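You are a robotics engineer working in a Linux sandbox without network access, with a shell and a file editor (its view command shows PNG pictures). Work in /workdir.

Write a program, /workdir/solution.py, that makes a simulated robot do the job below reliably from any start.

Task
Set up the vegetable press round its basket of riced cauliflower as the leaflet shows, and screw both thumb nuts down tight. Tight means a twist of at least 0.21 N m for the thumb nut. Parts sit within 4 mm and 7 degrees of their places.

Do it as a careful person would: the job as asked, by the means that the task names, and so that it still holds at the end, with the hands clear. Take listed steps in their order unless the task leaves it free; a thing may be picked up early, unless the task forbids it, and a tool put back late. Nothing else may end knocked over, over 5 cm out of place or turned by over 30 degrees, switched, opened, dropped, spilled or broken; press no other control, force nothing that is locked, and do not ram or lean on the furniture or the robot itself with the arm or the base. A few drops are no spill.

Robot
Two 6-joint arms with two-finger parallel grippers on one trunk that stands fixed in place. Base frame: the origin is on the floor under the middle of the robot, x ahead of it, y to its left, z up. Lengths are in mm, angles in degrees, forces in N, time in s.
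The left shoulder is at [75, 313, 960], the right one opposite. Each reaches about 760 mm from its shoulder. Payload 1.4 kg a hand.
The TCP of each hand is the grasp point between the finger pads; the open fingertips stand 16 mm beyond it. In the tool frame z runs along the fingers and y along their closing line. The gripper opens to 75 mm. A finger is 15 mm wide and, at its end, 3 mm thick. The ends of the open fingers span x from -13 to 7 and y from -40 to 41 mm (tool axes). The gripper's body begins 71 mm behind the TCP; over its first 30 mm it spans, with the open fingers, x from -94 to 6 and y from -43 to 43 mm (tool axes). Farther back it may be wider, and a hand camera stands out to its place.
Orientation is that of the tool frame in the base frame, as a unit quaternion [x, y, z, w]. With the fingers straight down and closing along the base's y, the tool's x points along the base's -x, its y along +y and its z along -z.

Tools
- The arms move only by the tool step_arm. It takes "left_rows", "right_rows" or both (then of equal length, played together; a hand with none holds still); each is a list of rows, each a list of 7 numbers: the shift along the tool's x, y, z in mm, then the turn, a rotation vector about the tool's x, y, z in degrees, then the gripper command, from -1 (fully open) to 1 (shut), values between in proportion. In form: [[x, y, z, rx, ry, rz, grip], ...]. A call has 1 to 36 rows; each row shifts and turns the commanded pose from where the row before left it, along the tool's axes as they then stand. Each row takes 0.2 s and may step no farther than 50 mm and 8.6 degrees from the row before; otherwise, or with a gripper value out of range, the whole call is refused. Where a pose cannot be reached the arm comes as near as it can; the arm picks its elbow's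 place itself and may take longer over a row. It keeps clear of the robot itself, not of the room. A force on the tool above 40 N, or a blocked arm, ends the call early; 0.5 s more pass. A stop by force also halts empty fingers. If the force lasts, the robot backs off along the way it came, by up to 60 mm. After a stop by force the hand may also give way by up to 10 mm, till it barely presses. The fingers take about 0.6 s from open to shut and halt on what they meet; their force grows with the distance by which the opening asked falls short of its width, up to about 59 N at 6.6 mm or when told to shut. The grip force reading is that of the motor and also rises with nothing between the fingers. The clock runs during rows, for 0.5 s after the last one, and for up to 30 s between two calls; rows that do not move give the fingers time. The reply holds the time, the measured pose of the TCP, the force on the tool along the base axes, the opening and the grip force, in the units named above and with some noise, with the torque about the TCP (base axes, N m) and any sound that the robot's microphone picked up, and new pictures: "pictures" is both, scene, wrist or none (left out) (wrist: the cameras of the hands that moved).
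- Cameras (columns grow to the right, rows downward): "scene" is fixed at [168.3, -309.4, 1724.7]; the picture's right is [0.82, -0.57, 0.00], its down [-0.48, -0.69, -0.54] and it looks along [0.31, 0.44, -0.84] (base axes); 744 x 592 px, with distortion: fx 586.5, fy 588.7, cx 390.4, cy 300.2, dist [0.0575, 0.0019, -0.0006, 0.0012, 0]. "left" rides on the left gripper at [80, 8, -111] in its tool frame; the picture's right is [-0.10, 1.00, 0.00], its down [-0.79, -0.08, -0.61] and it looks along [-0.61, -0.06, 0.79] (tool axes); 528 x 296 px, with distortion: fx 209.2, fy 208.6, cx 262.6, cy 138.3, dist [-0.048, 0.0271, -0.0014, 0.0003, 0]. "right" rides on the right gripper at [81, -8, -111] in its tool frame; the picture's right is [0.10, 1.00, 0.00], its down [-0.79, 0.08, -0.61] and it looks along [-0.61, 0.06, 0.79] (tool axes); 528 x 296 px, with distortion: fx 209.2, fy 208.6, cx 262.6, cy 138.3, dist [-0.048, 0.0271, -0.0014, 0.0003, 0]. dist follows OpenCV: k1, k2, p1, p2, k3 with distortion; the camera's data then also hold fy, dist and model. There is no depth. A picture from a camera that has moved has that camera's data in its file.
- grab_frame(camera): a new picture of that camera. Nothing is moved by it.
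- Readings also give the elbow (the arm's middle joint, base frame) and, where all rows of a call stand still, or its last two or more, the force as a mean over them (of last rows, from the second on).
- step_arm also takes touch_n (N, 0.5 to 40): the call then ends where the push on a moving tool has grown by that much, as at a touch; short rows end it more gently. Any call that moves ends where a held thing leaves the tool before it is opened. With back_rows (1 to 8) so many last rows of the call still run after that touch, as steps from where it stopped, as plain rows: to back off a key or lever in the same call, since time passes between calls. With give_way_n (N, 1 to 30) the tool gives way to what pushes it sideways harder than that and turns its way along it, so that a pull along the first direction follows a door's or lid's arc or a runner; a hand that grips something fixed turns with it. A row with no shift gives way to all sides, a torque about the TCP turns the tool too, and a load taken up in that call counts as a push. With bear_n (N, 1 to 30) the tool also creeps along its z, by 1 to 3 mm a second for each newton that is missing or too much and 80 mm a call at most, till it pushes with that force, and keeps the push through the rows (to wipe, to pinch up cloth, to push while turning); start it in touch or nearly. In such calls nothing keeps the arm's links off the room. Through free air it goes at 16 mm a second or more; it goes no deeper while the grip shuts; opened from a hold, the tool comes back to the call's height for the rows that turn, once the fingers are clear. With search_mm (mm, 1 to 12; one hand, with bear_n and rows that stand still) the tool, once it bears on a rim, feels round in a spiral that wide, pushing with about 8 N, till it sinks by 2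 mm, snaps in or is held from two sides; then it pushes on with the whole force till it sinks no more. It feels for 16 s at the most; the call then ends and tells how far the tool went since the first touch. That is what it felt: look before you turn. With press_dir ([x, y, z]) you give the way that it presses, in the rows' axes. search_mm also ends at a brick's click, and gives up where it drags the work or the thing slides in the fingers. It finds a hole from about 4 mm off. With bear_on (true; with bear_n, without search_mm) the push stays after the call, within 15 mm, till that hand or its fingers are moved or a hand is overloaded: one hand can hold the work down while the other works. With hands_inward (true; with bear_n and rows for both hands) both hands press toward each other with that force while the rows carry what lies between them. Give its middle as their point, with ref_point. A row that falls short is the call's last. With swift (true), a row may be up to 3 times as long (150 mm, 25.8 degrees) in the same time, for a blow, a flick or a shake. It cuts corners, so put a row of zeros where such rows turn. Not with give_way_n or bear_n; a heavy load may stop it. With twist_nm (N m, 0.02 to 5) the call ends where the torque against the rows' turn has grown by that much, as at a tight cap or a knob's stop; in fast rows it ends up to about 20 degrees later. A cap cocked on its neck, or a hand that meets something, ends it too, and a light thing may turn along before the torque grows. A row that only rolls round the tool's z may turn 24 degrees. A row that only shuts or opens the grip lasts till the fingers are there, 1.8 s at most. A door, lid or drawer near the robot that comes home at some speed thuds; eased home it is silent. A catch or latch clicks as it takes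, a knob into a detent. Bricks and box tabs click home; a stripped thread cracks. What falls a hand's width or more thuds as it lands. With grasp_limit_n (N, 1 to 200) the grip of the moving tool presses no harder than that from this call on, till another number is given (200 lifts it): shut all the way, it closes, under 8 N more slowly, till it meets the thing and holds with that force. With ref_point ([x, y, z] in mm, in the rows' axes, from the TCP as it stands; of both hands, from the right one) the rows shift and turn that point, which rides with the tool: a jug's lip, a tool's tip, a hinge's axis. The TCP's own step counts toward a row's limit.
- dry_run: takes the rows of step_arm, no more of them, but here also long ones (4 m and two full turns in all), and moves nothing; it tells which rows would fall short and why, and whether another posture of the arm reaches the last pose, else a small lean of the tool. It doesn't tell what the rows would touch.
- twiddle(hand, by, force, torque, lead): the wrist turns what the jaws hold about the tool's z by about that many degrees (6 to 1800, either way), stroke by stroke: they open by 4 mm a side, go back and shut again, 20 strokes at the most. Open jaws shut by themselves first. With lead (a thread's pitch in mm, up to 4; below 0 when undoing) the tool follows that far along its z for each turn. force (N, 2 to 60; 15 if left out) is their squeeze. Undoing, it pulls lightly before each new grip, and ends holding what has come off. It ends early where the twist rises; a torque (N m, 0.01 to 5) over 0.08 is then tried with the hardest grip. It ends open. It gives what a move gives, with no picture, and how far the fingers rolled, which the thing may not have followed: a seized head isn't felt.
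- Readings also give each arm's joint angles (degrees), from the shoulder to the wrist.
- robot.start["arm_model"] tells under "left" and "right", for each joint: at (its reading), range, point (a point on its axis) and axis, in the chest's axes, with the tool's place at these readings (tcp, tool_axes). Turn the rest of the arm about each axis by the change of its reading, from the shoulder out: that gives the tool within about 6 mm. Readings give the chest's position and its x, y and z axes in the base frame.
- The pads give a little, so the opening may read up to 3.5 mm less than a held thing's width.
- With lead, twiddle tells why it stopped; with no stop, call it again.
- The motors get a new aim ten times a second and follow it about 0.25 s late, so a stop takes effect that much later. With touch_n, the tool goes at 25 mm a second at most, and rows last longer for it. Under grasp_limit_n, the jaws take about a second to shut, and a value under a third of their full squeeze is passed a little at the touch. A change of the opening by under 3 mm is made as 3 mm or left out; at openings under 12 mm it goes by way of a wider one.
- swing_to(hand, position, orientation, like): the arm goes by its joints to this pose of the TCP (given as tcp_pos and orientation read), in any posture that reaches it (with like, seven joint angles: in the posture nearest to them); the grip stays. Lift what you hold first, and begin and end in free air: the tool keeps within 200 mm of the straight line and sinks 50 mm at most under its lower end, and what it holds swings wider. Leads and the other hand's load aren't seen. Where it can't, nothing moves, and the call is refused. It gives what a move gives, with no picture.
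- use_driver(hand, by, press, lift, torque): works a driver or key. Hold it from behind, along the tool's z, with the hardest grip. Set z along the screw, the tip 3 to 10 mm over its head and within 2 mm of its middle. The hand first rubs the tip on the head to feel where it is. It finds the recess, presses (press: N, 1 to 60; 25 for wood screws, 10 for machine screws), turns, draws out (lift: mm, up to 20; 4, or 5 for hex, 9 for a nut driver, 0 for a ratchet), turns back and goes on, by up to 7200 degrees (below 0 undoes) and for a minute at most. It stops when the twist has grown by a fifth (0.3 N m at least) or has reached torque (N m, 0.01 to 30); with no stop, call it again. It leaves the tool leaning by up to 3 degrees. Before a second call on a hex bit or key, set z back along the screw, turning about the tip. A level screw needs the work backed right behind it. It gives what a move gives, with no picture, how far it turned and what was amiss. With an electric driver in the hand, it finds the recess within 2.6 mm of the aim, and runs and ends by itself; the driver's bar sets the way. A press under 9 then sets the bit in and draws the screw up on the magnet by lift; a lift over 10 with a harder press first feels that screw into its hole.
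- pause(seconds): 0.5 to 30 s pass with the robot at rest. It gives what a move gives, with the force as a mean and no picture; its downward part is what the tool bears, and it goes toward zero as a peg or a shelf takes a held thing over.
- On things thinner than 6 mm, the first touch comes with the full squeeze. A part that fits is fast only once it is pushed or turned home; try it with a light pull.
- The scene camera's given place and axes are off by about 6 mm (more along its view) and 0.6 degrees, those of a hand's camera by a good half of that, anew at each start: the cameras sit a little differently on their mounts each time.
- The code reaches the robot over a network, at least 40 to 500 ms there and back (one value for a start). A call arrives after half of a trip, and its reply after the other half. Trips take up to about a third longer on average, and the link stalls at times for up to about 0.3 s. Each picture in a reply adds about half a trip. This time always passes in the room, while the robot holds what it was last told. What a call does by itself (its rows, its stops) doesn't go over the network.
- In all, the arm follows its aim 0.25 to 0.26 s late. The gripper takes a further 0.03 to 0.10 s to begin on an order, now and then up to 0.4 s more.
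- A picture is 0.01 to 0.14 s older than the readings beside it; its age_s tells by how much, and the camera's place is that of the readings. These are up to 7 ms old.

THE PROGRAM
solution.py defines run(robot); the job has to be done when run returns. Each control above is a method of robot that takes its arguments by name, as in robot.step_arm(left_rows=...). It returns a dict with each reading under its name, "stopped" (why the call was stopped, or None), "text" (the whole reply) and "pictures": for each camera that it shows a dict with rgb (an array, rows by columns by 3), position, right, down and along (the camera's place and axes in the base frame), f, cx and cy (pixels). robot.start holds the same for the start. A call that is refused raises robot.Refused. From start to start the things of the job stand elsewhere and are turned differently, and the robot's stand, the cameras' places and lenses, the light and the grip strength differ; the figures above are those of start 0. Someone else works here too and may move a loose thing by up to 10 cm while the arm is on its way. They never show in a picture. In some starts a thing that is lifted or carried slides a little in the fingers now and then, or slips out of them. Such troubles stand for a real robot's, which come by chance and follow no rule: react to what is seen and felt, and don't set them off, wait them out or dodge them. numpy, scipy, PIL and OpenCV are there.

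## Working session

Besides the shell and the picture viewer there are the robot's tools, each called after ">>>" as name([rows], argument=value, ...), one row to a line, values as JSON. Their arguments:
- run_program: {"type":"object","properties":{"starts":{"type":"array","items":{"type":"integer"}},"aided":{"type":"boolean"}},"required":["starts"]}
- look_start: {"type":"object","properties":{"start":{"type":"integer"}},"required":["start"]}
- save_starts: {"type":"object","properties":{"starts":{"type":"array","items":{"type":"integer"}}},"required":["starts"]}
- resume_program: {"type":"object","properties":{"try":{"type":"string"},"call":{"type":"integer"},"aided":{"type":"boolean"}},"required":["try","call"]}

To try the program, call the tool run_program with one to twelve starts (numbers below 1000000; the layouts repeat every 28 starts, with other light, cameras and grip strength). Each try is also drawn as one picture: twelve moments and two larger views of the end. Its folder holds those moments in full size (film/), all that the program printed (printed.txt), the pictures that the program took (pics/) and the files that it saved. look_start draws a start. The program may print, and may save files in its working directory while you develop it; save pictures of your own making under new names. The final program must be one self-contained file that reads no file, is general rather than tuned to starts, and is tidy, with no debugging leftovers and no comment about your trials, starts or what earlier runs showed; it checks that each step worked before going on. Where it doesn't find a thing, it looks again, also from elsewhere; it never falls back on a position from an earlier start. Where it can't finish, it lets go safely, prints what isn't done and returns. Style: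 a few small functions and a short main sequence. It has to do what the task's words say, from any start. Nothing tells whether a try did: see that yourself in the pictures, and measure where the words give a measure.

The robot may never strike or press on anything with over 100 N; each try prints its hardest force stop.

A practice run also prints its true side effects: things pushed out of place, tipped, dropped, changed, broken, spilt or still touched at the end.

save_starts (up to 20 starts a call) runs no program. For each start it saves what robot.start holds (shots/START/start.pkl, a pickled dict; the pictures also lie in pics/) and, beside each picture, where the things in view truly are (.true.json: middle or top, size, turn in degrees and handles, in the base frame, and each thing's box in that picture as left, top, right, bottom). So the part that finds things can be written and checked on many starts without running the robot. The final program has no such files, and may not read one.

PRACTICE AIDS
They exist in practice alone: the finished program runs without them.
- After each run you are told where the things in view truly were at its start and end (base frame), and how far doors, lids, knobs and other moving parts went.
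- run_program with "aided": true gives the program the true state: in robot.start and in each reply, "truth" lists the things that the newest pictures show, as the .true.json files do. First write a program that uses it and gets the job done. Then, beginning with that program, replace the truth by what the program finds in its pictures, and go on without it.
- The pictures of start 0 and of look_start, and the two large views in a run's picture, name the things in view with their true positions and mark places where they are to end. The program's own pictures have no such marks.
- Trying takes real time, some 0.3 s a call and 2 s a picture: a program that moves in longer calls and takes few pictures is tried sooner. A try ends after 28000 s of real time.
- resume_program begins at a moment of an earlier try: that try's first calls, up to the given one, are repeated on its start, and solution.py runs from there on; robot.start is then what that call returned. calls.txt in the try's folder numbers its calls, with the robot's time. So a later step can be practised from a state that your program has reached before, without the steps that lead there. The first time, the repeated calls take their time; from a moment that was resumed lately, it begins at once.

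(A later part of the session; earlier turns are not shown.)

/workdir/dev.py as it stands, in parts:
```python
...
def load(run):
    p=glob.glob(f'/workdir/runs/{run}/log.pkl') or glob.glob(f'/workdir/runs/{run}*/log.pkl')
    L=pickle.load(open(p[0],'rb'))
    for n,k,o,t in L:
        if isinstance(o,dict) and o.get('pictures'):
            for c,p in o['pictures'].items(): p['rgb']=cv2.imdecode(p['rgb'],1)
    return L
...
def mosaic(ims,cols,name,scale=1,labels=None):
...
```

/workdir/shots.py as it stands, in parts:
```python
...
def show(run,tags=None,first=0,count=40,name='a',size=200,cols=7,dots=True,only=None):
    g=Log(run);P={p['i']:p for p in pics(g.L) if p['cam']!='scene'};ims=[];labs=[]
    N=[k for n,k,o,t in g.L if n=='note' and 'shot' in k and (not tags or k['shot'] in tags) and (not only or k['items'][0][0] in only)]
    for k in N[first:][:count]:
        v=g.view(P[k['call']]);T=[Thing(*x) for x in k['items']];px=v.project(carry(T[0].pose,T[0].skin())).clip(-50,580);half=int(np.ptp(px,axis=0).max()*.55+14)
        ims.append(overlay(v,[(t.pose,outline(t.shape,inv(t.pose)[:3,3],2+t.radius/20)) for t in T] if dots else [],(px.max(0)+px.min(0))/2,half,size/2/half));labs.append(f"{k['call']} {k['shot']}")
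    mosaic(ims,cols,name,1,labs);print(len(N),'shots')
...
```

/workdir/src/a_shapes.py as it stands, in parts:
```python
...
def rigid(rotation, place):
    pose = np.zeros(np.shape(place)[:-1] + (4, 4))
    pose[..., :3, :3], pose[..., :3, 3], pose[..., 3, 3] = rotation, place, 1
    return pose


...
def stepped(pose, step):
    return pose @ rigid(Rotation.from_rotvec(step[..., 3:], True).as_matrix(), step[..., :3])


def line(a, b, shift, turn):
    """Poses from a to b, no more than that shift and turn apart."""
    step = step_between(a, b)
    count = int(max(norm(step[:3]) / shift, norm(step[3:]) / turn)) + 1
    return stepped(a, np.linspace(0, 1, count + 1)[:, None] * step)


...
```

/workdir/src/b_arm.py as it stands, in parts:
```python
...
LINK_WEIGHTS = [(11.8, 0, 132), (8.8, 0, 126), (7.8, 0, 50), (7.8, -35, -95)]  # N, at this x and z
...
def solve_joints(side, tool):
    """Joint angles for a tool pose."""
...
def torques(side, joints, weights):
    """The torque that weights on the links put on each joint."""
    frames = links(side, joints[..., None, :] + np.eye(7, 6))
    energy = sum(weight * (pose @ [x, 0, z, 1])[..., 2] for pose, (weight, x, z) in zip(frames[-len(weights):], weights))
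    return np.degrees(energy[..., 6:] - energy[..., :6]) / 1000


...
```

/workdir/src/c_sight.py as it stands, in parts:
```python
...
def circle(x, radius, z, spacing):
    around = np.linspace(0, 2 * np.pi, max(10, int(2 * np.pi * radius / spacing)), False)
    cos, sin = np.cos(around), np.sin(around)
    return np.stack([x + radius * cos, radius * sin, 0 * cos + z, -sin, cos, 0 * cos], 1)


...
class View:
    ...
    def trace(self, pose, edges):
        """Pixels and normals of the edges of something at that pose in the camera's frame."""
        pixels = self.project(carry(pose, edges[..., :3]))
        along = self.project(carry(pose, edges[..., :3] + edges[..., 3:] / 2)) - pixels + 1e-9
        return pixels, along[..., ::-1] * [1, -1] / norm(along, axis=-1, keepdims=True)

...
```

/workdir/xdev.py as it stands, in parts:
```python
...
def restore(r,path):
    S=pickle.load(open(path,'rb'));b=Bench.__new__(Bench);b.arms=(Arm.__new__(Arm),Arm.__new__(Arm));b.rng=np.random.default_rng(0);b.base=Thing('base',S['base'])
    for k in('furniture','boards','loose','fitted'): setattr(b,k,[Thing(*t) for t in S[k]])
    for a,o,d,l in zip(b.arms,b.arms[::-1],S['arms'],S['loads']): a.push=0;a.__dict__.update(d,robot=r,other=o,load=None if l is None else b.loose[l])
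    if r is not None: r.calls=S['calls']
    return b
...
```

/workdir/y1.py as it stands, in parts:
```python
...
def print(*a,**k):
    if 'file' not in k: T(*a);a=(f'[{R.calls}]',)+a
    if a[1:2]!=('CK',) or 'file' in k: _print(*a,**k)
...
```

```bash
cd /workdir && ls -la runs/027_start2/ && sed 's/  */ /g' runs/027_start2/trace.txt | cut -c1-150 | awk 'NR<=135'
```

```text
total 42100
drwxr-xr-x  5 agent agent     4096 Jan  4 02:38 .
drwxr-xr-x 68 agent agent     4096 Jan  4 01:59 ..
-rw-r--r--  1 agent agent    21774 Jan  1  1970 calls.txt
drwxr-xr-x  2 agent agent     4096 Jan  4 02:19 ck
drwxr-xr-x  2 agent agent     4096 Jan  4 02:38 film
-rw-r--r--  1 agent agent  1440399 Jan  1  1970 film.png
-rw-r--r--  1 agent agent 41515372 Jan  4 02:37 log.pkl
drwxr-xr-x  2 agent agent    12288 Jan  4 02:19 pics
-rw-r--r--  1 agent agent      134 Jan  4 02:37 printed.txt
-rw-r--r--  1 agent agent    73873 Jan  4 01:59 solution.py
-rw-r--r--  1 agent agent    16123 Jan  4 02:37 trace.txt
[64] spot drain grid 30 13739 0.77 [309. 433. 760.] 0
[64] spot basket 30 13739 0.53 [ 534. -259. 787.] 3
[64] spot drip pan 30 13739 0.56 [512. 381. 761.] 1
[64] spot press plate 30 13739 0.77 [ 384. -262. 764.] 3
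[64] spot pusher block 30 13739 0.86 [320. 260. 778.] 0
[64] spot collar 30 13739 0.6 [ 492. -164. 753.] 1
[64] spot collar 30 13739 0.59 [457. 203. 753.] 1
[64] spot thumb nut 30 13739 0.73 [407. 223. 759.] 5
[64] spot thumb nut 30 13739 0.58 [ 420. -142. 759.] 1
[64] spot spring 30 13739 0.51 [ 615. -226. 758.] 1
[64] spot spring 30 13739 0.47 [586. 259. 766.] 1
[64] spot cross bar 30 13739 0.47 [ 499. -412. 756.] 4
[68] refine inspect 0.47 [0.47 0.45] d [-1.4 2.6 -2.1] [ 1.9 -2. -0.2] lean 0.5
[68] spot basket 2 1500 0.59 [ 533. -257. 787.] 2
[68] refine inspect 0.48 [0.48 0.46] d [ 1.5 -1.3 -1.1] [-1.8 -0.9 0. ] lean 0.5
[72] refine inspect 0.5 [0.43 0.51] d [-0.3 0.5 -0.7] [0.6 0.8 0.1] lean 1.7
[72] spot spring 2 1500 0.56 [ 616. -226. 758.] 2
[72] refine inspect 0.5 [0.44 0.51] d [-1.2 0.7 -0.6] [-1.4 -1.9 0. ] lean 0.2
[77] refine inspect 0.31 [0.22 0.37] d [ 0.2 -0.1 -0.5] [-2. 0.8 -0.2] lean 2.7
[77] spot spring 2 1500 0.56 [586. 259. 766.] 1
[77] refine inspect 0.31 [0.22 0.37] d [-0.7 -0.4 -0.4] [ 0.9 2. -0. ] lean 1.1
[82] refine inspect 0.55 [0.55 0.5 ] d [-0.3 -1.1 0.1] [ 0.2 0.4 -0.6] lean 4.1
[82] spot cross bar 2 1500 0.48 [ 501. -413. 757.] 5
[82] refine inspect 0.56 [0.58 0.49] d [-1.4 -0.5 -0.2] [ 0.8 -0.5 -0.9] lean 4.5
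[82] CK 82 survey
[82] == drip pan
[87] refine inspect 0.42 [0.4 0.43] d [0.6 0.2 0.1] [-0.3 -0. 0. ] lean 0.2
[87] spot drip pan 2 1500 0.39 [513. 382. 761.] 1
[87] refine inspect 0.42 [0.4 0.43] d [-0.1 -0. -0.2] [ 0.6 -0. -0. ] lean 0.2
[91] spot drip pan 2 13739 0.44 [513. 379. 761.] 1
[95] refine inspect 0.5 [0.5 0.47] d [-0.7 2. 0. ] [-0.1 0.7 0. ] lean 0.2
[95] spot drip pan 2 1500 0.5 [512. 381. 761.] 1
[95] refine inspect 0.5 [0.5 0.47] d [ 0.6 -0.3 -0. ] [-0.7 -0.2 -0. ] lean 0.2
[95] take drip pan left tilt 20 [513. 381. 761.] 0
[98] refine take 0.47 [0.48 0.44 0.43] d [-0.5 0.9 0.1] [ 0.2 -0.1 -0.1] lean 0.0
[105] width 2.7 [1.1 0. 0.3]
[109] refine align 0.46 [0.42 0.49] d [-1.6 0.6 -4.3] [-1. -0.6 0.1] lean 1.9 err [-0.5 0.1 -0.1] [-0.4 0.7 -0.2]
[113] refine align 0.54 [0.55 0.5 ] d [ 0.1 0.3 -0.5] [-0.1 -0.1 0. ] lean 0.1 err [-0.5 0. -0.2] [-0.3 0. -0.1]
[124] lower feel_in 8.2 left 0.2 2 calls [-0.3 -0.1 0.2] [459.8 32.7 770.3]
[124] lower set_in 0.3 left 0.3 0 calls [0. 0. 0.3] [459.8 32.7 770.3]
[131] refine check_seat 0.57 [0.63 0.48] d [-0.8 0.4 -0.6] [-0.1 -0. -0. ] lean 0.1 err [ 0.4 -0.2 -0.3] [ 0.5 -0.4 0.1]
[131] CK 131 drip pan
[131] == drain grid
[135] refine inspect 0.77 [0.74 0.76] d [-0.2 -0.5 -1. ] [ 0.6 -0.6 -0. ] lean 0.5
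[135] spot drain grid 2 1500 0.84 [309. 433. 760.] 1
[135] refine inspect 0.77 [0.73 0.76] d [ 0. -0. -0.1] [-0. -0. -0.] lean 0.5
[135] take drain grid left tilt 25 [309. 433. 759.] 1
[138] refine take 0.74 [0.7 0.73 0.72] d [0.2 0.6 0.2] [-0. 0. -0.] lean 0.5
[147] width 4.3 [ 0. 0. -1.]
[151] refine align 0.62 [0.57 0.64] d [-1. -2.4 -0.4] [ 0.8 -1.5 0.1] lean 0.9 err [-0.6 -0.1 0.2] [-1.1 0.1 0.4]
[161] refine align 0.62 [0.56 0.64] d [ 1. 0.6 -0. ] [-0.1 0. -0. ] lean 0.4 err [-0.6 -0.1 0.1] [-0.2 -0.2 0.2]
[173] lower feel_in 11.9 left -0.7 3 calls [ 0.3 0.7 -0.7] [460.3 33.8 781.1]
[175] lower set_in 7.3 left -0.9 2 calls [-0.3 -0.3 -0.9] [460.2 33.3 773.1]
[182] refine check_seat 0.62 [0.54 0.66] d [ 0.1 0.9 -0.9] [0.4 0.2 0. ] lean 0.4 err [ 0. -0.3 -0.5] [-0.8 -0.2 -0. ]
[182] CK 182 drain grid
[182] == basket
[187] refine inspect 0.5 [0.52 0.45] d [ 1. -0.2 -0.4] [-0.2 -0.1 0. ] lean 0.6
[187] spot basket 2 1500 0.58 [ 535. -257. 786.] 1
[187] refine inspect 0.5 [0.52 0.45] d [ 0. -0. -0.] [-0. -0. 0.] lean 0.6
[187] take basket right tilt 35 [ 535. -258. 785.] 1
[190] refine take 0.5 [0.51 0.45 0.5 ] d [-0.1 0.2 0.5] [-0.1 0.1 -0. ] lean 0.6
[199] width 4.7 [-0. 0. -0.8]
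[203] refine align 0.55 [0.48 0.58] d [-0.2 2.5 0.3] [-0.7 -0. -0. ] lean 2.0 err [-0.1 -0.2 0.1] [ 0.8 -0.1 0.7]
[211] refine align 0.53 [0.45 0.57] d [ 1.3 -1.2 -0.2] [ 0. -0.1 -0.1] lean 0.1 err [-0.2 -0.2 -0.1] [-0.5 -0.5 0.2]
[221] lower feel_in 12.7 left -1.2 2 calls [-0.4 -0.5 -1.2] [459.1 31.9 787.6]
[223] lower set_in 7.8 left 0.4 2 calls [1.5 1.7 0.4] [461.5 34.3 780.5]
[230] refine check_seat 0.54 [0.48 0.56] d [0.7 1.5 0.1] [ 0.3 -0.2 -0. ] lean 0.4 err [-0.7 -1.2 -0.4] [0.1 0.1 0.7]
[230] CK 230 basket
[230] == press plate
[236] refine inspect 0.55 [0.5 0.57] d [-0.5 -1.5 1.1] [-2. -1.8 -0.2] lean 0.3
[236] spot press plate 2 1500 0.75 [ 384. -262. 764.] 3
[236] refine inspect 0.54 [0.48 0.56] d [-0.1 -0.3 0.5] [-0.8 -2.9 -0. ] lean 0.5
[236] take press plate right tilt 25 [ 383. -263. 765.] 0
[239] refine take 0.55 [0.59 0.44 0.56] d [ 0.8 1.2 -0.2] [-0.2 -0.4 -0. ] lean 0.2
[253] width 20.7 [0.3 0. 0.4]
[257] refine align 0.58 [0.51 0.61] d [-0.8 1.9 0.8] [-0.1 0. -0. ] lean 0.3 err [ 0.7 -0. 0. ] [ 1.1 -0.4 -0.9]
[267] refine align 0.58 [0.52 0.6 ] d [ 1.4 -1.9 -0.2] [-0.2 0.1 0. ] lean 0.2 err [ 0.7 -0. 0.1] [-0.5 -0.1 0.4]
[281] lower feel_in 11.9 left -1.2 3 calls [-0.7 -0.3 -1.2] [459.4 32.5 840.8]
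[286] lower set_in 10.8 left 0.4 5 calls [ 0.9 1.3 -0.2] [460.3 33.8 829.8]
[293] refine check_seat 0.5 [0.44 0.5 ] d [ 0.4 1.5 -1.7] [-0.1 -0.3 0. ] lean 0.3 err [-1.2 1. 0.3] [-0.2 -0.2 -0.2]
[293] CK 293 press plate
[293] == pusher block
[297] refine inspect 0.49 [0.32 0.61] d [ 2. -1.9 -1.5] [-0. -0.5 0.4] lean 0.5
[297] spot pusher block 2 1500 0.79 [321. 260. 778.] 0
[297] refine inspect 0.53 [0.39 0.63] d [ 1.3 -1.3 -1.3] [-0.1 0.4 -0. ] lean 0.4
[297] take pusher block left tilt 25 [322. 258. 777.] 0
[300] refine take 0.48 [0.25 0.49 0.64] d [-0.8 -0.7 -0.3] [0.1 0.1 0. ] lean 0.6
[304] width 40.6 [ 0. 0. -0.7]
[309] refine align 0.56 [0.33 0.68] d [-0.9 0.1 1.2] [-0. 0.8 0. ] lean 0.7 err [-0.9 0.3 -0. ] [ 0.2 -0.3 -0.5]
[319] refine align 0.52 [0.33 0.64] d [ 0.1 0.1 -0. ] [ 0. -0. 0.] lean 0.1 err [-0.9 0.3 -0. ] [ 0.2 -0.4 -0.4]
[329] lower feel_in 12.2 left -3.2 3 calls [-1. 0.3 -3.2] [459. 33.2 851.8]
[331] lower set_in 11.8 left -0.0 2 calls [-0. -0.1 -0. ] [459.2 33. 840. ]
[338] refine check_seat 0.56 [0.5 0.57] d [-2.4 -0.4 -1.2] [-0.6 -0.3 -0. ] lean 0.7 err [ 0.2 -0.3 -0.1] [-0.1 0.1 0.1]
[338] CK 338 pusher block
[338] == cross bar
[343] refine inspect 0.69 [0.67 0.65] d [ 0.4 0. -0.9] [ 0.7 -0.4 0. ] lean 4.3
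[343] spot cross bar 2 1500 0.62 [ 501. -415. 756.] 4
[343] refine inspect 0.69 [0.68 0.64] d [-1.4 1.9 -0.1] [0.2 0.3 0.6] lean 4.2
[343] take cross bar right tilt 40 [ 500. -413. 756.] 4
[346] refine take 0.63 [0.66 0.65 0.46] d [ 0.1 0.3 -0.1] [ 0.1 -0. 0. ] lean 4.3
[360] width 35.5 [-0.7 0. 0.8]
[364] refine align 0.64 [0.59 0.62] d [ 0.6 -0. 0.2] [-0.3 -0.3 -0.1] lean 1.1 err [ 0.7 0.1 -0.1] [-0.2 -0.2 -0.1]
[367] refine align 0.63 [0.59 0.61] d [ 0.2 -0. -0.2] [ 0.2 0. -0. ] lean 0.4 err [0.6 0.2 0. ] [-0.3 -0.3 -0.2]
[385] lower feel_in 10.4 left -1.3 3 calls [-0.5 0.1 -1.3] [459.6 32.9 964.7]
[395] lower set_in 54.7 left 0.5 10 calls [ 0.3 -0.1 0.5] [460.1 32.9 910.6]
[402] refine check_seat 0.63 [0.54 0.62] d [ 0.1 0.2 -1.3] [0.5 0.1 0.2] lean 0.5 err [ 0.5 -0.3 0.1] [ 0.1 -0.6 -0.1]
[402] CK 402 cross bar
[402] == spring
[408] refine inspect 0.48 [0.5 0.42] d [-0.1 1.1 -0.5] [ 0.3 0.1 -0. ] lean 0.5
[408] spot spring 2 1500 0.64 [ 615. -224. 758.] 2
[408] refine inspect 0.45 [0.46 0.39] d [ 0.3 -0.5 0.4] [ 1. -0.6 -0. ] lean 0.6
[408] take spring right tilt 30 [ 615. -225. 759.] 1
[411] refine take 0.39 [0.37 0.38 0.33] d [ 0.3 -0.8 -0.6] [ 0.1 -0.3 0. ] lean 0.4
[422] width 17.2 [ 0.5 0. -0.6]
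[426] refine align 0.38 [0.43 0.28] d [ 0.3 -0.5 1.4] [ 0.1 -3.7 0. ] lean 3.9 err [-0. 0.3 0.1] [-0.6 -0.1 0. ]
[432] refine align 0.4 [0.41 0.31] d [-0.2 0.8 0.2] [ 0.1 -0.5 -0. ] lean 0.1 err [ 0.1 -0.1 -0. ] [-0. 0.1 0. ]
[443] lower feel_in 12.4 left -1.4 2 calls [-0.5 -0.3 -1.4] [463.4 -62.5 964.6]
[449] lower set_in 46.6 left -1.7 6 calls [-0.2 0. -1.7] [463.3 -62.4 916.3]
[456] refine check_seat 0.45 [0.41 0.44] d [-1.4 -0.3 -3.4] [-1.4 1.1 -0. ] lean 1.8 err [-0.3 -0.3 0. ] [-0.3 0.1 -0.1]
[461] refine inspect 0.35 [0.34 0.32] d [-0.5 0.1 -0.7] [-0.3 0.5 -0. ] lean 1.6
[461] spot spring 2 1500 0.6 [587. 259. 767.] 5
[461] refine inspect 0.36 [0.32 0.35] d [ 0.1 -0.2 -0.5] [-0. -0.8 0. ] lean 4.9
[461] take spring left tilt 30 [587. 259. 766.] 5
[464] refine take 0.32 [0.31 0.34 0.23] d [-0.3 -0.3 0.1] [ 0.1 0.1 -0. ] lean 4.9
[471] Trying again: the fingers do not get round the spring.
[477] refine inspect 0.32 [0.25 0.36] d [-1. 0.8 -1.5] [5. 0.5 0.2] lean 0.6
[477] spot spring 2 1500 0.53 [586. 259. 767.] 5
[477] refine inspect 0.3 [0.22 0.35] d [ 0.2 -1.3 -1.2] [-2. -1.7 -0. ] lean 2.6
[477] take spring left tilt 30 [586. 258. 766.] 3
[480] refine take 0.31 [0.28 0.34 0.26] d [1.2 0.6 0.2] [-1.4 -0.6 -0. ] lean 1.4
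[486] width 17.2 [-0.1 0. -0.2]
[490] refine align 0.32 [0.21 0.33] d [ 0.2 -0.2 2.1] [-3.1 1. 0. ] lean 3.1 err [-0.3 0.3 0.1] [ 0.2 0.1 -0.1]
[493] refine align 0.32 [0.23 0.32] d [-0.5 0.5 0.6] [ 0.3 1.8 -0. ] lean 2.0 err [-0.3 0.4 0.2] [ 0.4 0.2 -0.2]
[514] lower feel_in 11.9 left -0.7 4 calls [ 0.1 -0.5 -0.7] [456.5 127.1 965.4]
[530] lower set_in 47.3 left 6.4 16 calls [ 0.7 -0.1 3.8] [457.3 127.1 921.9]
```

```bash
cd /workdir && cat > tr.sh <<'E'
#!/bin/bash
# tr.sh RUN FROM TO [regex]
sed 's/  */ /g;s/\[ /[/g;s/ \]/]/g' runs/$1/trace.txt | awk -F'[][]' -v a=$2 -v b=$3 '$2>=a && $2<=b' | grep -E "${4:-.}" | sed 's/ err .*//;s/refine //' | cut -c1-${W:-150}
E
chmod +x tr.sh; ./tr.sh 027_start2 540 1100 'lower|stroke|!|check'; echo; ./tr.sh 027_start4 900 1200 'stroke|!' | tail -9; echo;  ./tr.sh 027_start6 185 215; ./tr.sh 027_start6 322 372 'take|!|Try|width'; ./tr.sh 027_start6 435 460
```

```text
[592] lower feel_in 11.3 left 0.4 2 calls [-0.3 -0.6 0.4] [463.6 -62.8 966.3]
[594] lower set_in 12.9 left -1.8 2 calls [0.9 0.6 -1.8] [464.6 -62.2 951.7]
[601] check_seat 0.42 [0.46 0.32] d [-1. 0.4 0.2] [1.4 0.3 0.] lean 1.4
[637] lower feel_in 11.5 left 0.7 3 calls [0.5 -0.2 0.7] [456.8 127.4 966.7]
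[639] lower set_in 13.2 left -0.9 2 calls [0.1 0.1 -0.9] [457. 127.6 952.6]
[646] check_seat 0.46 [0.43 0.43] d [-0.4 -1. 0.5] [1.1 1.3 -0.] lean 1.7
[680] lower feel_in 7.2 left 0.6 2 calls [-1.1 0.3 0.6] [455.3 128.1 970.]
[680] lower set_in 0.5 left 0.5 0 calls [0. 0. 0.5] [455.3 128.1 970.]
[687] check_seat 0.46 [0.5 0.36] d [-1.3 -0.5 0.6] [-1.8 -0.5 -0.] lean 1.8
[729] lower feel_in 8.7 left -0.6 3 calls [-1.1 -0.7 -0.6] [462.8 -62.9 968.8]
[729] lower set_in -0.7 left -0.7 0 calls [0. 0. -0.7] [462.8 -62.9 968.8]
[736] check_seat 0.52 [0.43 0.55] d [-1.1 0.6 -0.7] [-2.4 0.6 -0.] lean 2.4
[747] stroke left 40 150 False -0.03 0.01
[759] stroke left 40 150 False 0.01 0.01
[764] stroke left 40 150 False 0.00 0.06
[774] stroke left 40 150 False -0.01 0.05
[779] stroke left 40 150 False 0.04 0.08
[783] stroke left 40 150 False -0.04 0.02
[788] stroke left 40 150 False 0.06 0.01
[792] stroke left 40 150 False 0.02 0.04
[796] stroke left 40 150 False -0.02 0.05
[800] stroke left 40 150 False 0.02 0.06
[808] stroke left 40 150 False -0.05 0.03
[813] stroke left 40 150 False -0.06 -0.03
[817] stroke left 40 150 False -0.04 0.06
[823] stroke left 40 55 False -0.02 0.03
[832] stroke right 40 140 False 0.03 0.01
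[837] stroke right 40 140 False 0.02 0.04
[843] stroke right 40 140 False 0.04 0.03
[849] stroke right 40 140 False -0.02 -0.01
[854] stroke right 40 140 False -0.07 0.08
[858] stroke right 40 140 False -0.05 0.04
[870] stroke right 40 140 False -0.07 0.01
[879] stroke right 40 140 False -0.03 0.04
[885] stroke right 40 140 False -0.02 0.04
[889] stroke right 40 140 False 0.02 0.04
[894] stroke right 40 140 False -0.03 0.00
[899] stroke right 40 140 False 0.01 0.05
[903] stroke right 40 140 False -0.02 -0.02
[907] stroke right 40 140 False -0.02 0.03
[917] stroke right 40 50 False -0.03 0.09
[940] stroke left 35 145 False 0.07 0.06 0.03 0.05 0.09 0.07 0.10 0.06 0.05 0.08 0.05 0.09 0.06 0.15 0.10
[958] stroke left 35 145 False 0.02 0.12 0.12 0.11 0.08 0.08 0.10 0.09 0.09 0.10 0.14 0.06 0.07 0.12 0.08
[974] stroke left 35 125 True 0.00 0.02 0.00 0.06 0.06 0.13 0.13 0.11 0.16 0.09 0.15 0.13 1.44
[999] stroke right 40 145 False -0.02 0.07 0.09 0.08 0.13 0.13 0.11 0.11 0.19 0.11 0.10 0.15 0.05 0.08 0.14
[1018] stroke right 40 125 True -0.04 0.07 0.08 0.11 0.07 0.15 0.15 0.19 0.15 0.12 0.18 0.34 1.22

[1046] stroke left 40 130 False -0.05 0.04
[1056] stroke left 40 130 False -0.02 0.05
[1061] stroke left 40 130 False 0.00 0.09
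[1065] stroke left 40 65 False -0.03 0.06
[1095] stroke left 5 225 False 0.04 0.06 0.03 0.06 0.06 0.06 0.06 0.03 0.03 0.04 0.07 0.03 0.05 0.02 0.07 0.10 0.08 0.10 0.15 0.12 0.10 0.09 -0.02
[1116] stroke left 5 165 True -0.02 0.09 0.07 0.07 0.12 0.04 0.11 0.09 0.06 0.13 0.18 0.10 0.12 0.15 0.11 0.14 0.94
[1134] stroke left 35 115 False 0.07 0.06 0.08 0.13 0.13 0.15 0.13 0.17 0.16 0.12 0.12 0.18
[1153] stroke left 35 115 False 0.06 0.13 0.10 0.18 0.14 0.13 0.10 0.18 0.10 0.19 0.12 0.23
[1159] stroke left 35 25 True 0.04 0.49 1.84

[196] width 3.2 [-0.4 0. -0.7]
[197] ! ['heard: thud', 'stopped in row 10 (left hand): the held thing left the tool; the commanded pose is now the measured one']
[197] Trying again: the drain grid has slipped out of the fingers.
[204] inspect 0.05 [0.06 0.03] d [2. 6.6 -2.2] [-1.5 0.5 -0.] lean 1.5
[204] spot drain grid 2 1500 0.57 [279. 465. 763.] 4
[204] inspect 0.73 [0.69 0.75] d [1.3 -0.3 -0.9] [-1.8 -0.7 -0.] lean 1.7
[204] take drain grid left tilt 25 [280. 465. 762.] 2
[207] take 0.71 [0.68 0.75 0.66] d [0.8 -0.9 -2.] [-0.9 -0.4 -0.] lean 0.9
[322] take 0.56 [0.53 0.5 0.56] d [1. 0.5 0.] [0.2 0.3 -0.] lean 0.2
[329] width 21.1 [-0.6 0. -0.6]
[330] ! ['stopped in row 5 (right hand): the held thing left the tool; the commanded pose is now the measured one']
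[330] Trying again: the press plate has slipped out of the fingers.
[337] take press plate left tilt 25 [293. -120. 765.] 2
[341] take 0.53 [0.48 0. 0.55] d [2.2 0.2 0.5] [1.7 -0.6 -0.1] lean 0.4
[353] ! ['stopped in row 4 (left hand): the held thing left the tool; the commanded pose is now the measured one']
[353] Trying again: the press plate has slipped out of the fingers.
[360] take press plate left tilt 25 [292. -116. 765.] 0
[364] take 0.54 [0.51 0.46 0.58] d [0.6 -0.9 0.7] [-0.2 -0.2 0.] lean 0.2
[372] Trying again: the fingers do not get round the press plate.
[436] check_seat 0.44 [0.47 0.37] d [-0.5 0.7 -1.1] [-0.4 -0.1 0.] lean 0.4
[436] CK 436 press plate
[436] == pusher block
[440] inspect 0.53 [0.45 0.56] d [-0.5 -0.7 -1.5] [0.2 0.1 -0.1] lean 0.2
[440] spot pusher block 2 1500 0.72 [203. 314. 778.] 1
[440] inspect 0.54 [0.47 0.56] d [-0.4 -0. -0.7] [0.1 -0.2 -0.] lean 0.7
[440] take pusher block left tilt -25 [202. 314. 778.] 1
[443] take 0.56 [0.49 0.53 0.56] d [0.6 0.2 -0.9] [-0.3 -0.4 0.1] lean 0.2
[449] width 41.0 [0.5 0. 0.6]
[453] align 0.47 [0.24 0.57] d [-5.2 -1.1 0.4] [-0.5 -2.6 0.2] lean 3.0
[457] align 0.12 [0.31 -0.03] d [-0.2 1.2 -0.1] [-1.3 0.3 0.6] lean 1.6
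[457] Trying again: the pusher block cannot be made out in the fingers.
[458] Not done: no free way for the left arm.
```

```bash
cd /workdir && cat shots.py; ./tr.sh 027_start4 182 262 'take|Try|width'; python3 - <<'E'
from dev import *
def tr2(run,a,b):
    L=[x for x in pickle.load(open(f'runs/{run}/log.pkl','rb')) if x[0]!='note']
    for i in range(a,b+1):
        n,k,o,t=L[i];h='left' if 'left_rows' in k else 'right';print(i,h[0],len(k[h+'_rows']),np.sum(k[h+'_rows'],0)[:3].round(1),o[h+'_tcp_pos'],o[h+'_wrist_force'],o[h+'_width'])
tr2('027_start2',464,471);print();tr2('027_start4',193,196);tr2('027_start4',230,231)
E
```

```text
"""shots.py run [tags] [first] [count] : crops round the noted things"""
from dev import *
def show(run,tags=None,first=0,count=40,name='a',size=200,cols=7,dots=True,only=None):
    g=Log(run);P={p['i']:p for p in pics(g.L) if p['cam']!='scene'};ims=[];labs=[]
    N=[k for n,k,o,t in g.L if n=='note' and 'shot' in k and (not tags or k['shot'] in tags) and (not only or k['items'][0][0] in only)]
    for k in N[first:][:count]:
        v=g.view(P[k['call']]);T=[Thing(*x) for x in k['items']];px=v.project(carry(T[0].pose,T[0].skin())).clip(-50,580);half=int(np.ptp(px,axis=0).max()*.55+14)
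        ims.append(overlay(v,[(t.pose,outline(t.shape,inv(t.pose)[:3,3],2+t.radius/20)) for t in T] if dots else [],(px.max(0)+px.min(0))/2,half,size/2/half));labs.append(f"{k['call']} {k['shot']}")
    mosaic(ims,cols,name,1,labs);print(len(N),'shots')
if __name__=='__main__':
    a=sys.argv[1:]+[None]*4;show(a[0],a[1] and a[1].split(','),int(a[2] or 0),int(a[3] or 35))
[184] take basket right tilt 50 [674. -193. 783.] 8
[187] take 0.51 [0.58 0.55 0.3] d [0.3 -1.2 0.3] [0.1 0.1 -0.] lean 8.0
[196] Trying again: the fingers have not got hold of the basket.
[203] take basket right tilt 50 [678. -194. 783.] 7
[206] take 0.52 [0.59 0.5 0.38] d [0.7 -0.6 -0.3] [-0.2 0. -0.] lean 7.1
[215] Trying again: the fingers do not get round the basket.
[221] take basket right tilt 50 [678. -195. 783.] 7
[224] take 0.58 [0.54 0.6 0.54] d [-0.3 0.3 -0.1] [0. -0.1 -0.] lean 7.4
[231] Trying again: the fingers have not got hold of the basket.
[238] take basket right tilt 50 [678. -194. 783.] 7
[241] take 0.5 [0.56 0.53 0.31] d [0.3 0.2 1.] [0.1 -0. -0.] lean 6.9
[246] Trying again: the fingers do not get round the basket.
[252] take basket right tilt 50 [700. -179. 782.] 4
[255] take 0.53 [0.44 0.54 0.56] d [-0.5 -1.5 -0.8] [0.6 0.4 0.] lean 4.9
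464 l 1 [0. 0. 0.] [561.4, 279.5, 789.6] [2.2, 0.5, -0.1] 28.9
465 l 1 [-8.6  1.8  5.7] [566.5, 275.7, 790.5] [-0.8, 0.8, 0.3] 28.9
466 l 1 [-1.2 -1.5  0.7] [569.0, 272.2, 791.4] [3.5, 0.7, -0.5] 28.9
467 l 1 [2.4 0.5 1. ] [568.7, 272.7, 790.7] [0.6, 0.3, -0.4] 28.9
468 l 1 [-0.6 -0.4 -3.5] [564.6, 273.2, 790.3] [-0.8, -0.4, -0.3] 28.9
469 l 1 [-0.8  3.9  0.4] [568.6, 274.1, 793.5] [1.9, 0.4, -0.5] 28.9
470 l 1 [ 3.1 -3.4  1.1] [567.2, 273.9, 791.8] [2.7, 1.1, -0.6] 28.9
471 l 6 [-3.9  3.3 22.6] [576.3, 263.6, 784.3] [-3.1, -0.3, 2.1] 28.9

193 r 1 [2.6 0.6 0.1] [660.7, -229.4, 829.6] [3.9, 1.1, -0.8] 14.8
194 r 6 [ 3.3 -0.1 25.2] [674.9, -232.8, 816.9] [-3.2, 0.1, -0.1] 14.8
195 r 1 [ 1.4 -2.7  2.6] [675.6, -234.2, 813.8] [1.5, -0.3, 0.0] 14.8
196 r 1 [0. 0. 0.] [676.0, -234.2, 814.0] [-2.1, -0.8, 1.1] 5.7
230 r 1 [ 0.5  0.6 -0.5] [683.3, -233.7, 811.2] [-1.1, -0.3, 0.2] 15.4
231 r 1 [0. 0. 0.] [683.1, -233.6, 811.2] [-3.0, -0.6, 1.1] 5.9
```

```bash
cd /workdir && cat >> dev.py <<'E'
def calls(run): return [x for x in pickle.load(open(f'/workdir/runs/{run}/log.pkl','rb')) if x[0]!='note']
def tr2(run,a,b,off=0):
    L=calls(run)
    for i in range(a,b+1):
        n,k,o,t=L[i-off];h='left' if 'left_rows' in k else 'right';print(i,h[0],len(k[h+'_rows']),np.sum(k[h+'_rows'],0)[:6].round().astype(int),o[h+'_tcp_pos'],o[h+'_wrist_force'],o[h+'_width'],np.round(o[h+'_joint angles']).astype(int),(o['stopped'] or '')[:60])
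E
python3 - <<'E'
from dev import *
tr2('027_start6',448,458);tr2('027_start1',360,368)
L=calls('027_start1');o=L[368][2];P=rigid(Rotation.from_quat(o['right_orientation']).as_matrix(),o['right_tcp_pos']);print(solve_joints(-1,P))
b=restore(None,'runs/027_start1/ck/368.pkl') if os.path.exists('runs/027_start1/ck/368.pkl') else print(os.listdir('runs/027_start1/ck'))
E
```

```text
448 l 1 [0 0 0 0 0 0] [195.3, 312.1, 797.1] [0.9, 0.1, 1.4] 41.0 [ -8  26   0 132  48  88   1] 
449 l 3 [  9  -1 -33   0  -1   0] [197.7, 311.8, 825.8] [-0.1, 0.8, -1.8] 41.0 [ -7  20   0 131  55  88   1] 
450 l 27 [-142  182 -181  -64    2  138] [388.9, 99.6, 928.5] [-1.5, 1.7, -1.4] 41.0 [ 47  22   0  98  59 114 -97] 
451 l 1 [0 0 0 0 0 0] [388.9, 99.5, 928.4] [-1.2, 2.0, -1.4] 41.0 [ 47  22   0  98  59 114 -97] 
452 r 12 [-145   37  160  -30  -39  -64] [391.0, -146.1, 981.3] [-1.1, -0.4, -0.9] 74.6 [ 14  -5   0 118  31  54 -50] 
453 r 1 [0 0 0 0 0 0] [391.0, -146.2, 981.2] [-0.8, -0.8, -1.0] 74.6 [ 14  -5   0 118  31  54 -50] 
454 l 1 [-1 -2 15  0  3  0] [393.9, 101.3, 918.8] [0.1, -0.1, 0.9] 41.0 [ 48  22   0 100  55 116 -97] 
455 l 1 [ 4  0 -4 -1  0  0] [394.9, 103.0, 919.4] [-0.2, -1.2, -0.2] 41.0 [ 47  22   0 100  55 116 -97] 
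456 l 1 [0 0 0 0 0 0] [394.9, 103.0, 919.3] [-0.1, 0.4, -0.1] 41.0 [ 47  22   0 100  55 116 -97] 
457 r 1 [0 0 0 0 0 0] [391.0, -146.2, 981.2] [-1.3, 0.1, 0.2] 74.6 [ 14  -5   0 118  31  54 -50] 
458 l 4 [  8   2 -17   0   0   0] [393.7, 105.4, 927.8] [0.3, 0.2, -1.0] 41.0 [ 47  22   0  99  58 116 -97] 
360 r 12 [  70 -423 -151   11   25   13] [254.0, -308.7, 1052.1] [-0.8, 0.2, -2.2] 48.3 [ -1 -21   0 105  78  91  -2] 
361 l 5 [ -25 -170   73   11   -5   30] [318.5, 199.1, 997.5] [-1.4, 0.5, -0.4] 74.7 [ 21 -10   0 110  57  91   9] 
362 l 1 [0 0 0 0 0 0] [318.4, 198.9, 997.4] [-0.5, 0.5, 0.1] 74.7 [ 21 -10   0 110  57  91   9] 
363 l 11 [   6 -127    1  -23    2  -55] [336.6, 57.8, 1002.4] [-2.6, 2.4, -1.7] 74.7 [ 43  19   0  76  82 108  90] 
364 l 1 [0 0 0 0 0 0] [336.7, 57.6, 1002.5] [-1.9, 1.7, -0.7] 74.7 [ 43  19   0  76  82 108  90] 
365 l 8 [-118  294  -31    8    1   27] [250.4, 359.6, 1048.9] [1.0, -0.6, -0.5] 74.7 [-18 -20   0 104  78  89   1] 
366 r 13 [-290  109  394  -13  -19  -55] [635.0, -34.1, 837.4] [-4.6, -1.9, 0.6] 48.3 [ 26  71   0  31  42  86 -31] 
367 r 1 [0 0 0 0 0 0] [631.8, -35.3, 832.1] [-2.9, -2.2, 0.1] 75.0 [ 26  72   0  30  43  86 -31] 
368 r 1 [0 0 0 0 0 0] [631.8, -35.3, 832.1] [-2.7, -1.2, -0.3] 75.0 [ 26  72   0  30  43  86 -31] 
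[ 25.8   72.09  29.28  43.83  85.88 -30.88]
['237.pkl', '279.pkl', '77.pkl', '364.pkl', '321.pkl', '174.pkl', '127.pkl']
```

```bash
cd /workdir && python3 - <<'E'
from shots import *
show('027_start6',['align'],-4,4,size=330,cols=4)
E
```

```text
20 shots
```

View /workdir/v/a.png

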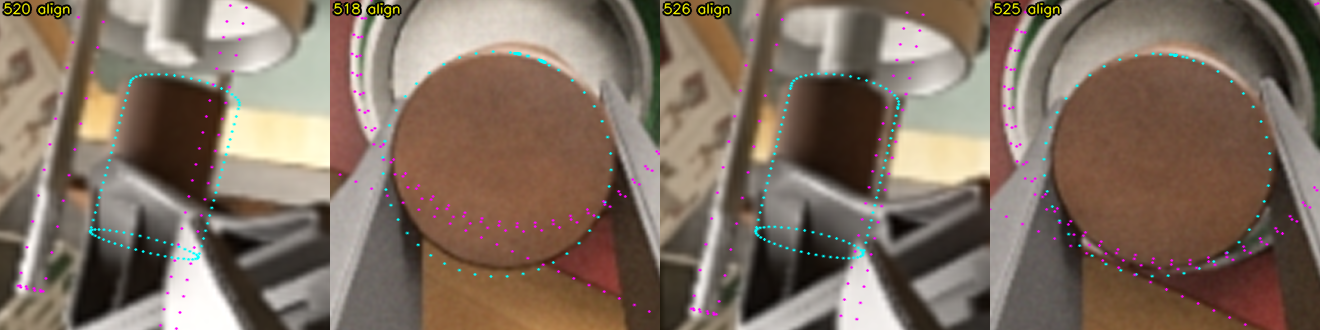

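```bash
cd /workdir && cat > j3.py <<'E'
from dev import *
R=[]
for run in ('027_start6',):
    C={}
    for i,(n,k,o,t) in enumerate(calls(run)[1:],1):
        h='left' if 'left_rows' in k else 'right';s=1 if h=='left' else -1;P=rigid(Rotation.from_quat(o[h+'_orientation']).as_matrix(),o[h+'_tcp_pos']);q=solve_joints(s,P)
        if o['stopped']: C[h]=P;continue
        if h not in C: continue
        c0=solve_joints(s,C[h])
        for r in k[h+'_rows']: c1=solve_joints(s,C[h]);C[h]=stepped(C[h],np.array(r[:6]))
        c=solve_joints(s,C[h]);R.append((i,s,len(k[h+'_rows']),c-q,c-c1,c-c0,torques(s,q,LINK_WEIGHTS)))
E_=np.array([r[3] for r in R]);D=np.array([r[4] for r in R]);DD=np.array([r[5] for r in R]);Q=np.array([r[6] for r in R]);S=np.array([r[1] for r in R])
for j in range(6):
    for nm,m in (('fast',abs(D[:,j])>1.5),('slow',(abs(D[:,j])<1)&(abs(DD[:,j])>1.5)&(D[:,j]*DD[:,j]>0))):
        print(j,nm,*[f"{'+-'[sg<0]}{lo}: n{k.sum()} {np.median(E_[k,j]):.2f}±{E_[k,j].std():.2f}" for sg in (1,-1) for lo,kk in (('lo',abs(Q[:,j])<=np.median(abs(Q[:,j]))),('hi',abs(Q[:,j])>np.median(abs(Q[:,j])))) for k in [m&kk&(D[:,j]*sg>0)] if k.sum()>2],np.percentile(Q[:,j],[10,50,90]),sep=' | ')
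print(np.percentile(E_,[2,10,50,90,98],axis=0))
E
python3 j3.py
```

```text
0 | fast | +lo: n11 0.42±10.22 | -lo: n16 -0.14±2.38 | [0. 0. 0.]
0 | slow | +lo: n4 6.37±6.83 | [0. 0. 0.]
1 | fast | +lo: n13 0.69±6.46 | +hi: n11 0.69±8.01 | [ 4.92  7.62 10.28]
1 | slow | +hi: n3 0.79±10.70 | -lo: n6 -0.58±8.50 | [ 4.92  7.62 10.28]
2 | fast | +lo: n7 -0.06±8.66 | -lo: n5 -1.12±14.36 | -hi: n17 -0.95±13.92 | [3.84 4.88 5.15]
2 | slow | +lo: n5 -0.20±6.38 | +hi: n3 0.09±0.17 | -lo: n3 -0.92±0.22 | -hi: n5 -0.74±13.84 | [3.84 4.88 5.15]
3 | fast | +lo: n19 20.37±13.35 | +hi: n7 0.32±0.22 | -lo: n9 18.89±11.27 | -hi: n5 -0.13±6.09 | [-0.23  0.22  0.57]
3 | slow | +lo: n3 0.10±0.25 | -hi: n7 -0.07±4.22 | [-0.23  0.22  0.57]
4 | fast | +lo: n5 0.46±2.30 | +hi: n3 0.63±0.61 | -lo: n8 -0.50±1.90 | -hi: n3 -0.25±0.28 | [-0.11  0.04  0.15]
4 | slow | +hi: n3 0.70±1.22 | [-0.11  0.04  0.15]
5 | fast | +lo: n3 -10.39±7.81 | +hi: n13 -0.15±3.38 | -lo: n4 -0.75±8.24 | -hi: n15 -0.43±5.83 | [-0. -0.  0.]
5 | slow | +lo: n3 -6.30±4.35 | [-0. -0.  0.]
[[ -0.54 -23.01 -36.47  -0.83  -2.62 -15.17]
 [ -0.38 -16.31 -18.53  -0.4   -1.81 -10.7 ]
 [  0.13   0.05  -0.74   0.56  -0.24  -0.27]
 [ 16.82   0.85   0.58  28.81   0.56   0.31]
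 [ 23.04  11.31   8.42  29.71   0.95   0.84]]
```

```bash
cd /workdir && cat >> j3.py <<'E'
last={1:0,-1:0}
for r in R:
    e=abs(r[3]).max()
    if abs(e-last[r[1]])>2.5 and min(e,last[r[1]])<3: print(r[:4])
    last[r[1]]=e
L=calls('027_start6')
print([(i,x[2]['text'].split('\n')[-3:]) for i,x in enumerate(L) if i in (197,330)])
E
python3 j3.py | tail -n +18 | cut -c1-600; python3 -c "
from dev import *
tr2('027_start6',330,333)"
```

```text
(199, 1, 8, array([ 10.33,   9.47, -36.6 ,  31.91,   2.64, -13.26]))
(354, 1, 1, array([-0.06, -0.04, -0.16,  0.2 , -0.02, -0.05]))
[(197, ['chest axes: [[1.0, 0.0, 0.0], [0.0, 1.0, 0.0], [0.0, 0.0, 1.0]]', 'heard: thud', 'stopped in row 10 (left hand): the held thing left the tool; the commanded pose is now the measured one']), (330, ['chest position: [0.0, 0.2, 959.9]', 'chest axes: [[1.0, 0.0, 0.0], [0.0, 1.0, 0.0], [0.0, 0.0, 1.0]]', 'stopped in row 5 (right hand): the held thing left the tool; the commanded pose is now the measured one'])]
330 r 13 [-342   54   74   38    4   64] [257.0, -69.8, 876.6] [0.6, 0.9, -0.3] 0.0 [ 46  -1   0 130  27  75 -31] stopped in row 5 (right hand): the held thing left the tool;
331 r 1 [0 0 0 0 0 0] [256.9, -69.7, 876.5] [0.4, -0.8, -0.3] 12.2 [ 46  -1   0 130  27  75 -31] 
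332 r 7 [-141   66  -38    9    1   13] [219.4, 54.0, 964.4] [0.5, 1.0, -1.0] 12.2 [67 12  0 96 47 93  2] 
333 r 8 [ 51 -63  22  13  37  37] [236.7, -25.1, 945.2] [-1.1, -2.2, -0.6] 12.2 [56 32  0 74 86 95 30] 
```

```bash
cd /workdir && sed -i 's/^E_=np.array/R=[r for r in R if abs(r[3]).max()<2.6]\nE_=np.array/' j3.py && python3 j3.py | head -17 | cut -c1-170; python3 - <<'E'
from dev import *
# how far is the tool from its goal after each call of a settle? use reading changes: count calls
import re
for run in ('027_start2','027_start4'):
    L=calls(run);n=np.array([len(k.get('left_rows') or k.get('right_rows')) for _,k,o,t in L[1:]]);z=np.array([not np.any(np.array(k.get('left_rows') or k.get('right_rows'))[:,:6]) for _,k,o,t in L[1:]]);p=np.array(['pictures' in k for _,k,o,t in L[1:]]);dt=np.diff([x[3] for x in L])
    print(run,len(n),'rows',n.sum(),'single moves',((n==1)&~z).sum(),dt[(n==1)&~z].sum().round(),'pics',p.sum(),dt[p].sum().round(),'grip',dt[z&~p].sum().round(),'multi',dt[n>1].sum().round(),'total',dt.sum().round())
E
```

```text
0 | fast | +lo: n6 -0.12±0.32 | -lo: n12 -0.22±0.36 | [0. 0. 0.]
0 | slow | [0. 0. 0.]
1 | fast | +lo: n9 0.69±0.19 | +hi: n8 0.79±0.34 | [ 4.48  7.58 10.01]
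1 | slow | -lo: n3 -0.57±0.10 | [ 4.48  7.58 10.01]
2 | fast | -lo: n4 -0.69±0.47 | -hi: n11 -0.86±0.44 | [4.1  4.98 5.23]
2 | slow | +hi: n3 0.09±0.17 | -lo: n5 -0.73±0.19 | [4.1  4.98 5.23]
3 | fast | +lo: n11 0.34±0.29 | +hi: n5 0.32±0.25 | -lo: n4 -0.21±0.40 | -hi: n3 -0.13±0.15 | [-0.38  0.42  0.56]
3 | slow | +lo: n3 0.10±0.25 | -hi: n5 -0.07±0.23 | [-0.38  0.42  0.56]
4 | fast | +hi: n3 0.73±0.18 | -lo: n6 -0.41±0.21 | -hi: n3 -0.25±0.28 | [-0.11 -0.    0.08]
4 | slow | [-0.11 -0.    0.08]
5 | fast | +hi: n9 0.34±0.45 | -lo: n3 -0.54±0.20 | -hi: n10 -0.34±0.26 | [-0. -0.  0.]
5 | slow | [-0. -0.  0.]
[[-0.65 -0.88 -1.43 -0.85 -0.68 -0.8 ]
 [-0.44 -0.57 -1.12 -0.55 -0.37 -0.47]
 [-0.09  0.41 -0.43  0.15  0.   -0.15]
 [ 0.23  0.82  0.29  0.7   0.66  0.31]
 [ 0.39  0.99  0.58  0.92  1.01  0.73]]
027_start2 1020 rows 4895 single moves 320 270.0 pics 156 167.0 grip 247.0 multi 1647.0 total 2330.0
027_start4 1161 rows 5083 single moves 398 279.0 pics 169 155.0 grip 241.0 multi 1568.0 total 2243.0
```

```bash
cd /workdir && df -h . | tail -1; du -sh runs; python3 -c "
from dev import *
tr2('027_start4',241,249);print();tr2('027_start4',214,217)"; ./tr.sh 027_start4 500 560 'take|Try|width|spot'
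```

```text
/dev/vda        252G  3.0G   79G   4% /
1.3G	runs
241 r 1 [0 0 0 0 0 0] [662.4, -234.9, 835.2] [-0.6, -0.6, 0.3] 15.2 [ 8 55  0 65 18 99  7] 
242 r 1 [-9  5  7 -1 -2 -1] [666.9, -234.9, 825.7] [-3.7, -1.4, -0.4] 15.0 [ 8 57  0 63 18 99  6] 
243 r 1 [-9  4 -4  0 -1  1] [670.9, -233.7, 830.9] [0.3, -0.4, 0.4] 15.0 [ 8 57  0 62 18 99  7] 
244 r 1 [10  1  2  0  1 -1] [670.2, -232.7, 828.6] [2.3, -0.9, 1.0] 15.2 [ 8 57  0 63 18 99  6] 
245 r 1 [-5  1 -2  0  0  1] [670.2, -232.4, 828.4] [-3.1, -1.4, 0.1] 15.0 [ 8 57  0 63 18 99  6] 
246 r 6 [ 5 -3 25  0  1  0] [686.8, -230.5, 819.2] [0.6, -0.5, 0.5] 15.0 [ 8 62  0 56 19 99  6] 
247 r 4 [ -4   2 -34   0  -1   0] [662.5, -227.7, 825.5] [2.7, 0.5, -0.5] 15.2 [ 9 56  0 65 17 99  7] 
248 r 8 [ 33 -28 -38  -2  25  28] [609.3, -233.3, 855.5] [-6.6, 0.1, -0.8] 15.2 [ 3 62  0 39 58 86 30] 
249 r 1 [0 0 0 0 0 0] [609.6, -232.5, 855.7] [0.1, -0.3, 0.1] 75.0 [ 3 62  0 39 58 86 30] 

214 r 1 [-1  1 -1  0  0  0] [663.8, -230.2, 826.5] [-1.3, -0.4, 0.2] 14.4 [ 10  57   0  62  20 104  11] 
215 r 6 [ 6 -1 27  0  1  0] [680.8, -231.2, 821.8] [-1.5, -0.9, -0.4] 14.4 [  9  62   0  55  21 104  11] 
216 r 4 [ -7   2 -36   0  -1   1] [660.9, -229.8, 838.3] [4.0, 0.0, 0.0] 14.4 [ 10  55   0  63  21 104  12] 
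217 r 8 [  8  11 -21 -24  10 -44] [639.7, -219.2, 862.4] [-5.7, 0.1, -0.9] 14.4 [  8  60   0  44  47  83 -33] 
[505] spot spring 2 1500 0.57 [677. -57. 758.] 2
[505] take spring right tilt 50 [677. -57. 757.] 1
[508] take 0.39 [0.4 0.39 0.32] d [0.3 0.4 -0.1] [-0. 0.2 -0.] lean 0.9
[514] Trying again: the fingers do not get round the spring.
[520] spot spring 2 1500 0.57 [675. -57. 758.] 1
[520] take spring right tilt 50 [676. -58. 757.] 1
[523] take 0.39 [0.32 0.45 0.32] d [1.1 0.1 -0.4] [-0.1 0.1 0.] lean 1.3
[532] Trying again: the fingers do not get round the spring.
[538] spot spring 2 1500 0.58 [675. -58. 758.] 3
[538] take spring right tilt 45 [675. -58. 758.] 2
[541] take 0.4 [0.32 0.46 0.35] d [0.7 -0.5 -0.5] [0.2 -0.4 0.] lean 1.7
[555] width 16.7 [-1.3 0. -1.4]
```

```bash
cd /workdir && cat > j4.py <<'E'
from dev import *
from scipy.optimize import least_squares
IM=[]
for run in ('027_start2','027_start4','027_start1'):
  L=calls(run)
  for h,s in (('left',1),('right',-1)):
    rp=lambda o:rigid(Rotation.from_quat(o[h+'_orientation']).as_matrix(),o[h+'_tcp_pos'])
    C=[np.eye(4)];idx=[];Q=[]
    for n,k,o,t in L[1:]:
        if h+'_rows' in k:
            for r in k[h+'_rows']: C.append(stepped(C[-1],np.array(r[:6])))
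            if np.any(np.array(k[h+'_rows'])[:,:6]): idx.append(len(C)-1);Q.append(solve_joints(s,rp(o)))
    C=np.array(C);Q=np.array(Q);P0=rp(L[0][2])
    x=least_squares(lambda x:(solve_joints(s,stepped(P0,x)@C[idx])-Q).ravel(),np.zeros(6),loss='soft_l1').x
    c=solve_joints(s,stepped(P0,x)@C);E=c[idx]-Q;tq=torques(s,Q,LINK_WEIGHTS)
    hy=np.zeros_like(c)
    for i in range(1,len(c)): hy[i]=np.clip(hy[i-1]+c[i]-c[i-1],-1.5,1.5)
    hy=hy[idx];fast=abs(c[idx]-c[np.array(idx)-1])>1.5;row=[]
    for j in range(6):
        im=np.full((170,250,3),255,np.uint8);lo,hi=[(-1,1),(2,16),(0,7),(-1,2),(-1,1),(-1,1)][j];xs=tq[:,j] if j not in(0,5) else np.linspace(-1,1,len(E))
        for y in (-1,0,1): cv2.line(im,(0,85-40*y),(250,85-40*y),(200,200,200))
        for a,e,d,f in zip(xs,E[:,j],hy[:,j],fast[:,j]): cv2.circle(im,(int((a-lo)/(hi-lo)*250),int(85-40*e)),2 if abs(d)>1.45 else 1,(255,0,0) if d>1.45 else (0,0,255) if d<-1.45 else (120,120,120),1 if f else -1)
        IM.append(im)
    print(run,h,x)
mosaic(IM,6,'a')
E
python3 j4.py
```

```text
027_start2 left [ 0.5   0.2  -1.34 -0.24  0.04 -0.22]
027_start2 right [-0.18  0.11  0.83  0.    0.41 -0.08]
027_start4 left [-0.36  3.21  0.4  -0.21  0.16 -0.01]
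027_start4 right [ 1.46  0.09 -0.37  0.13 -0.   -0.06]
027_start1 left [-0.4  -1.56 -0.    0.04 -0.02 -0.04]
027_start1 right [ 0.5  -0.8  -0.44  0.26  0.19  0.07]
```

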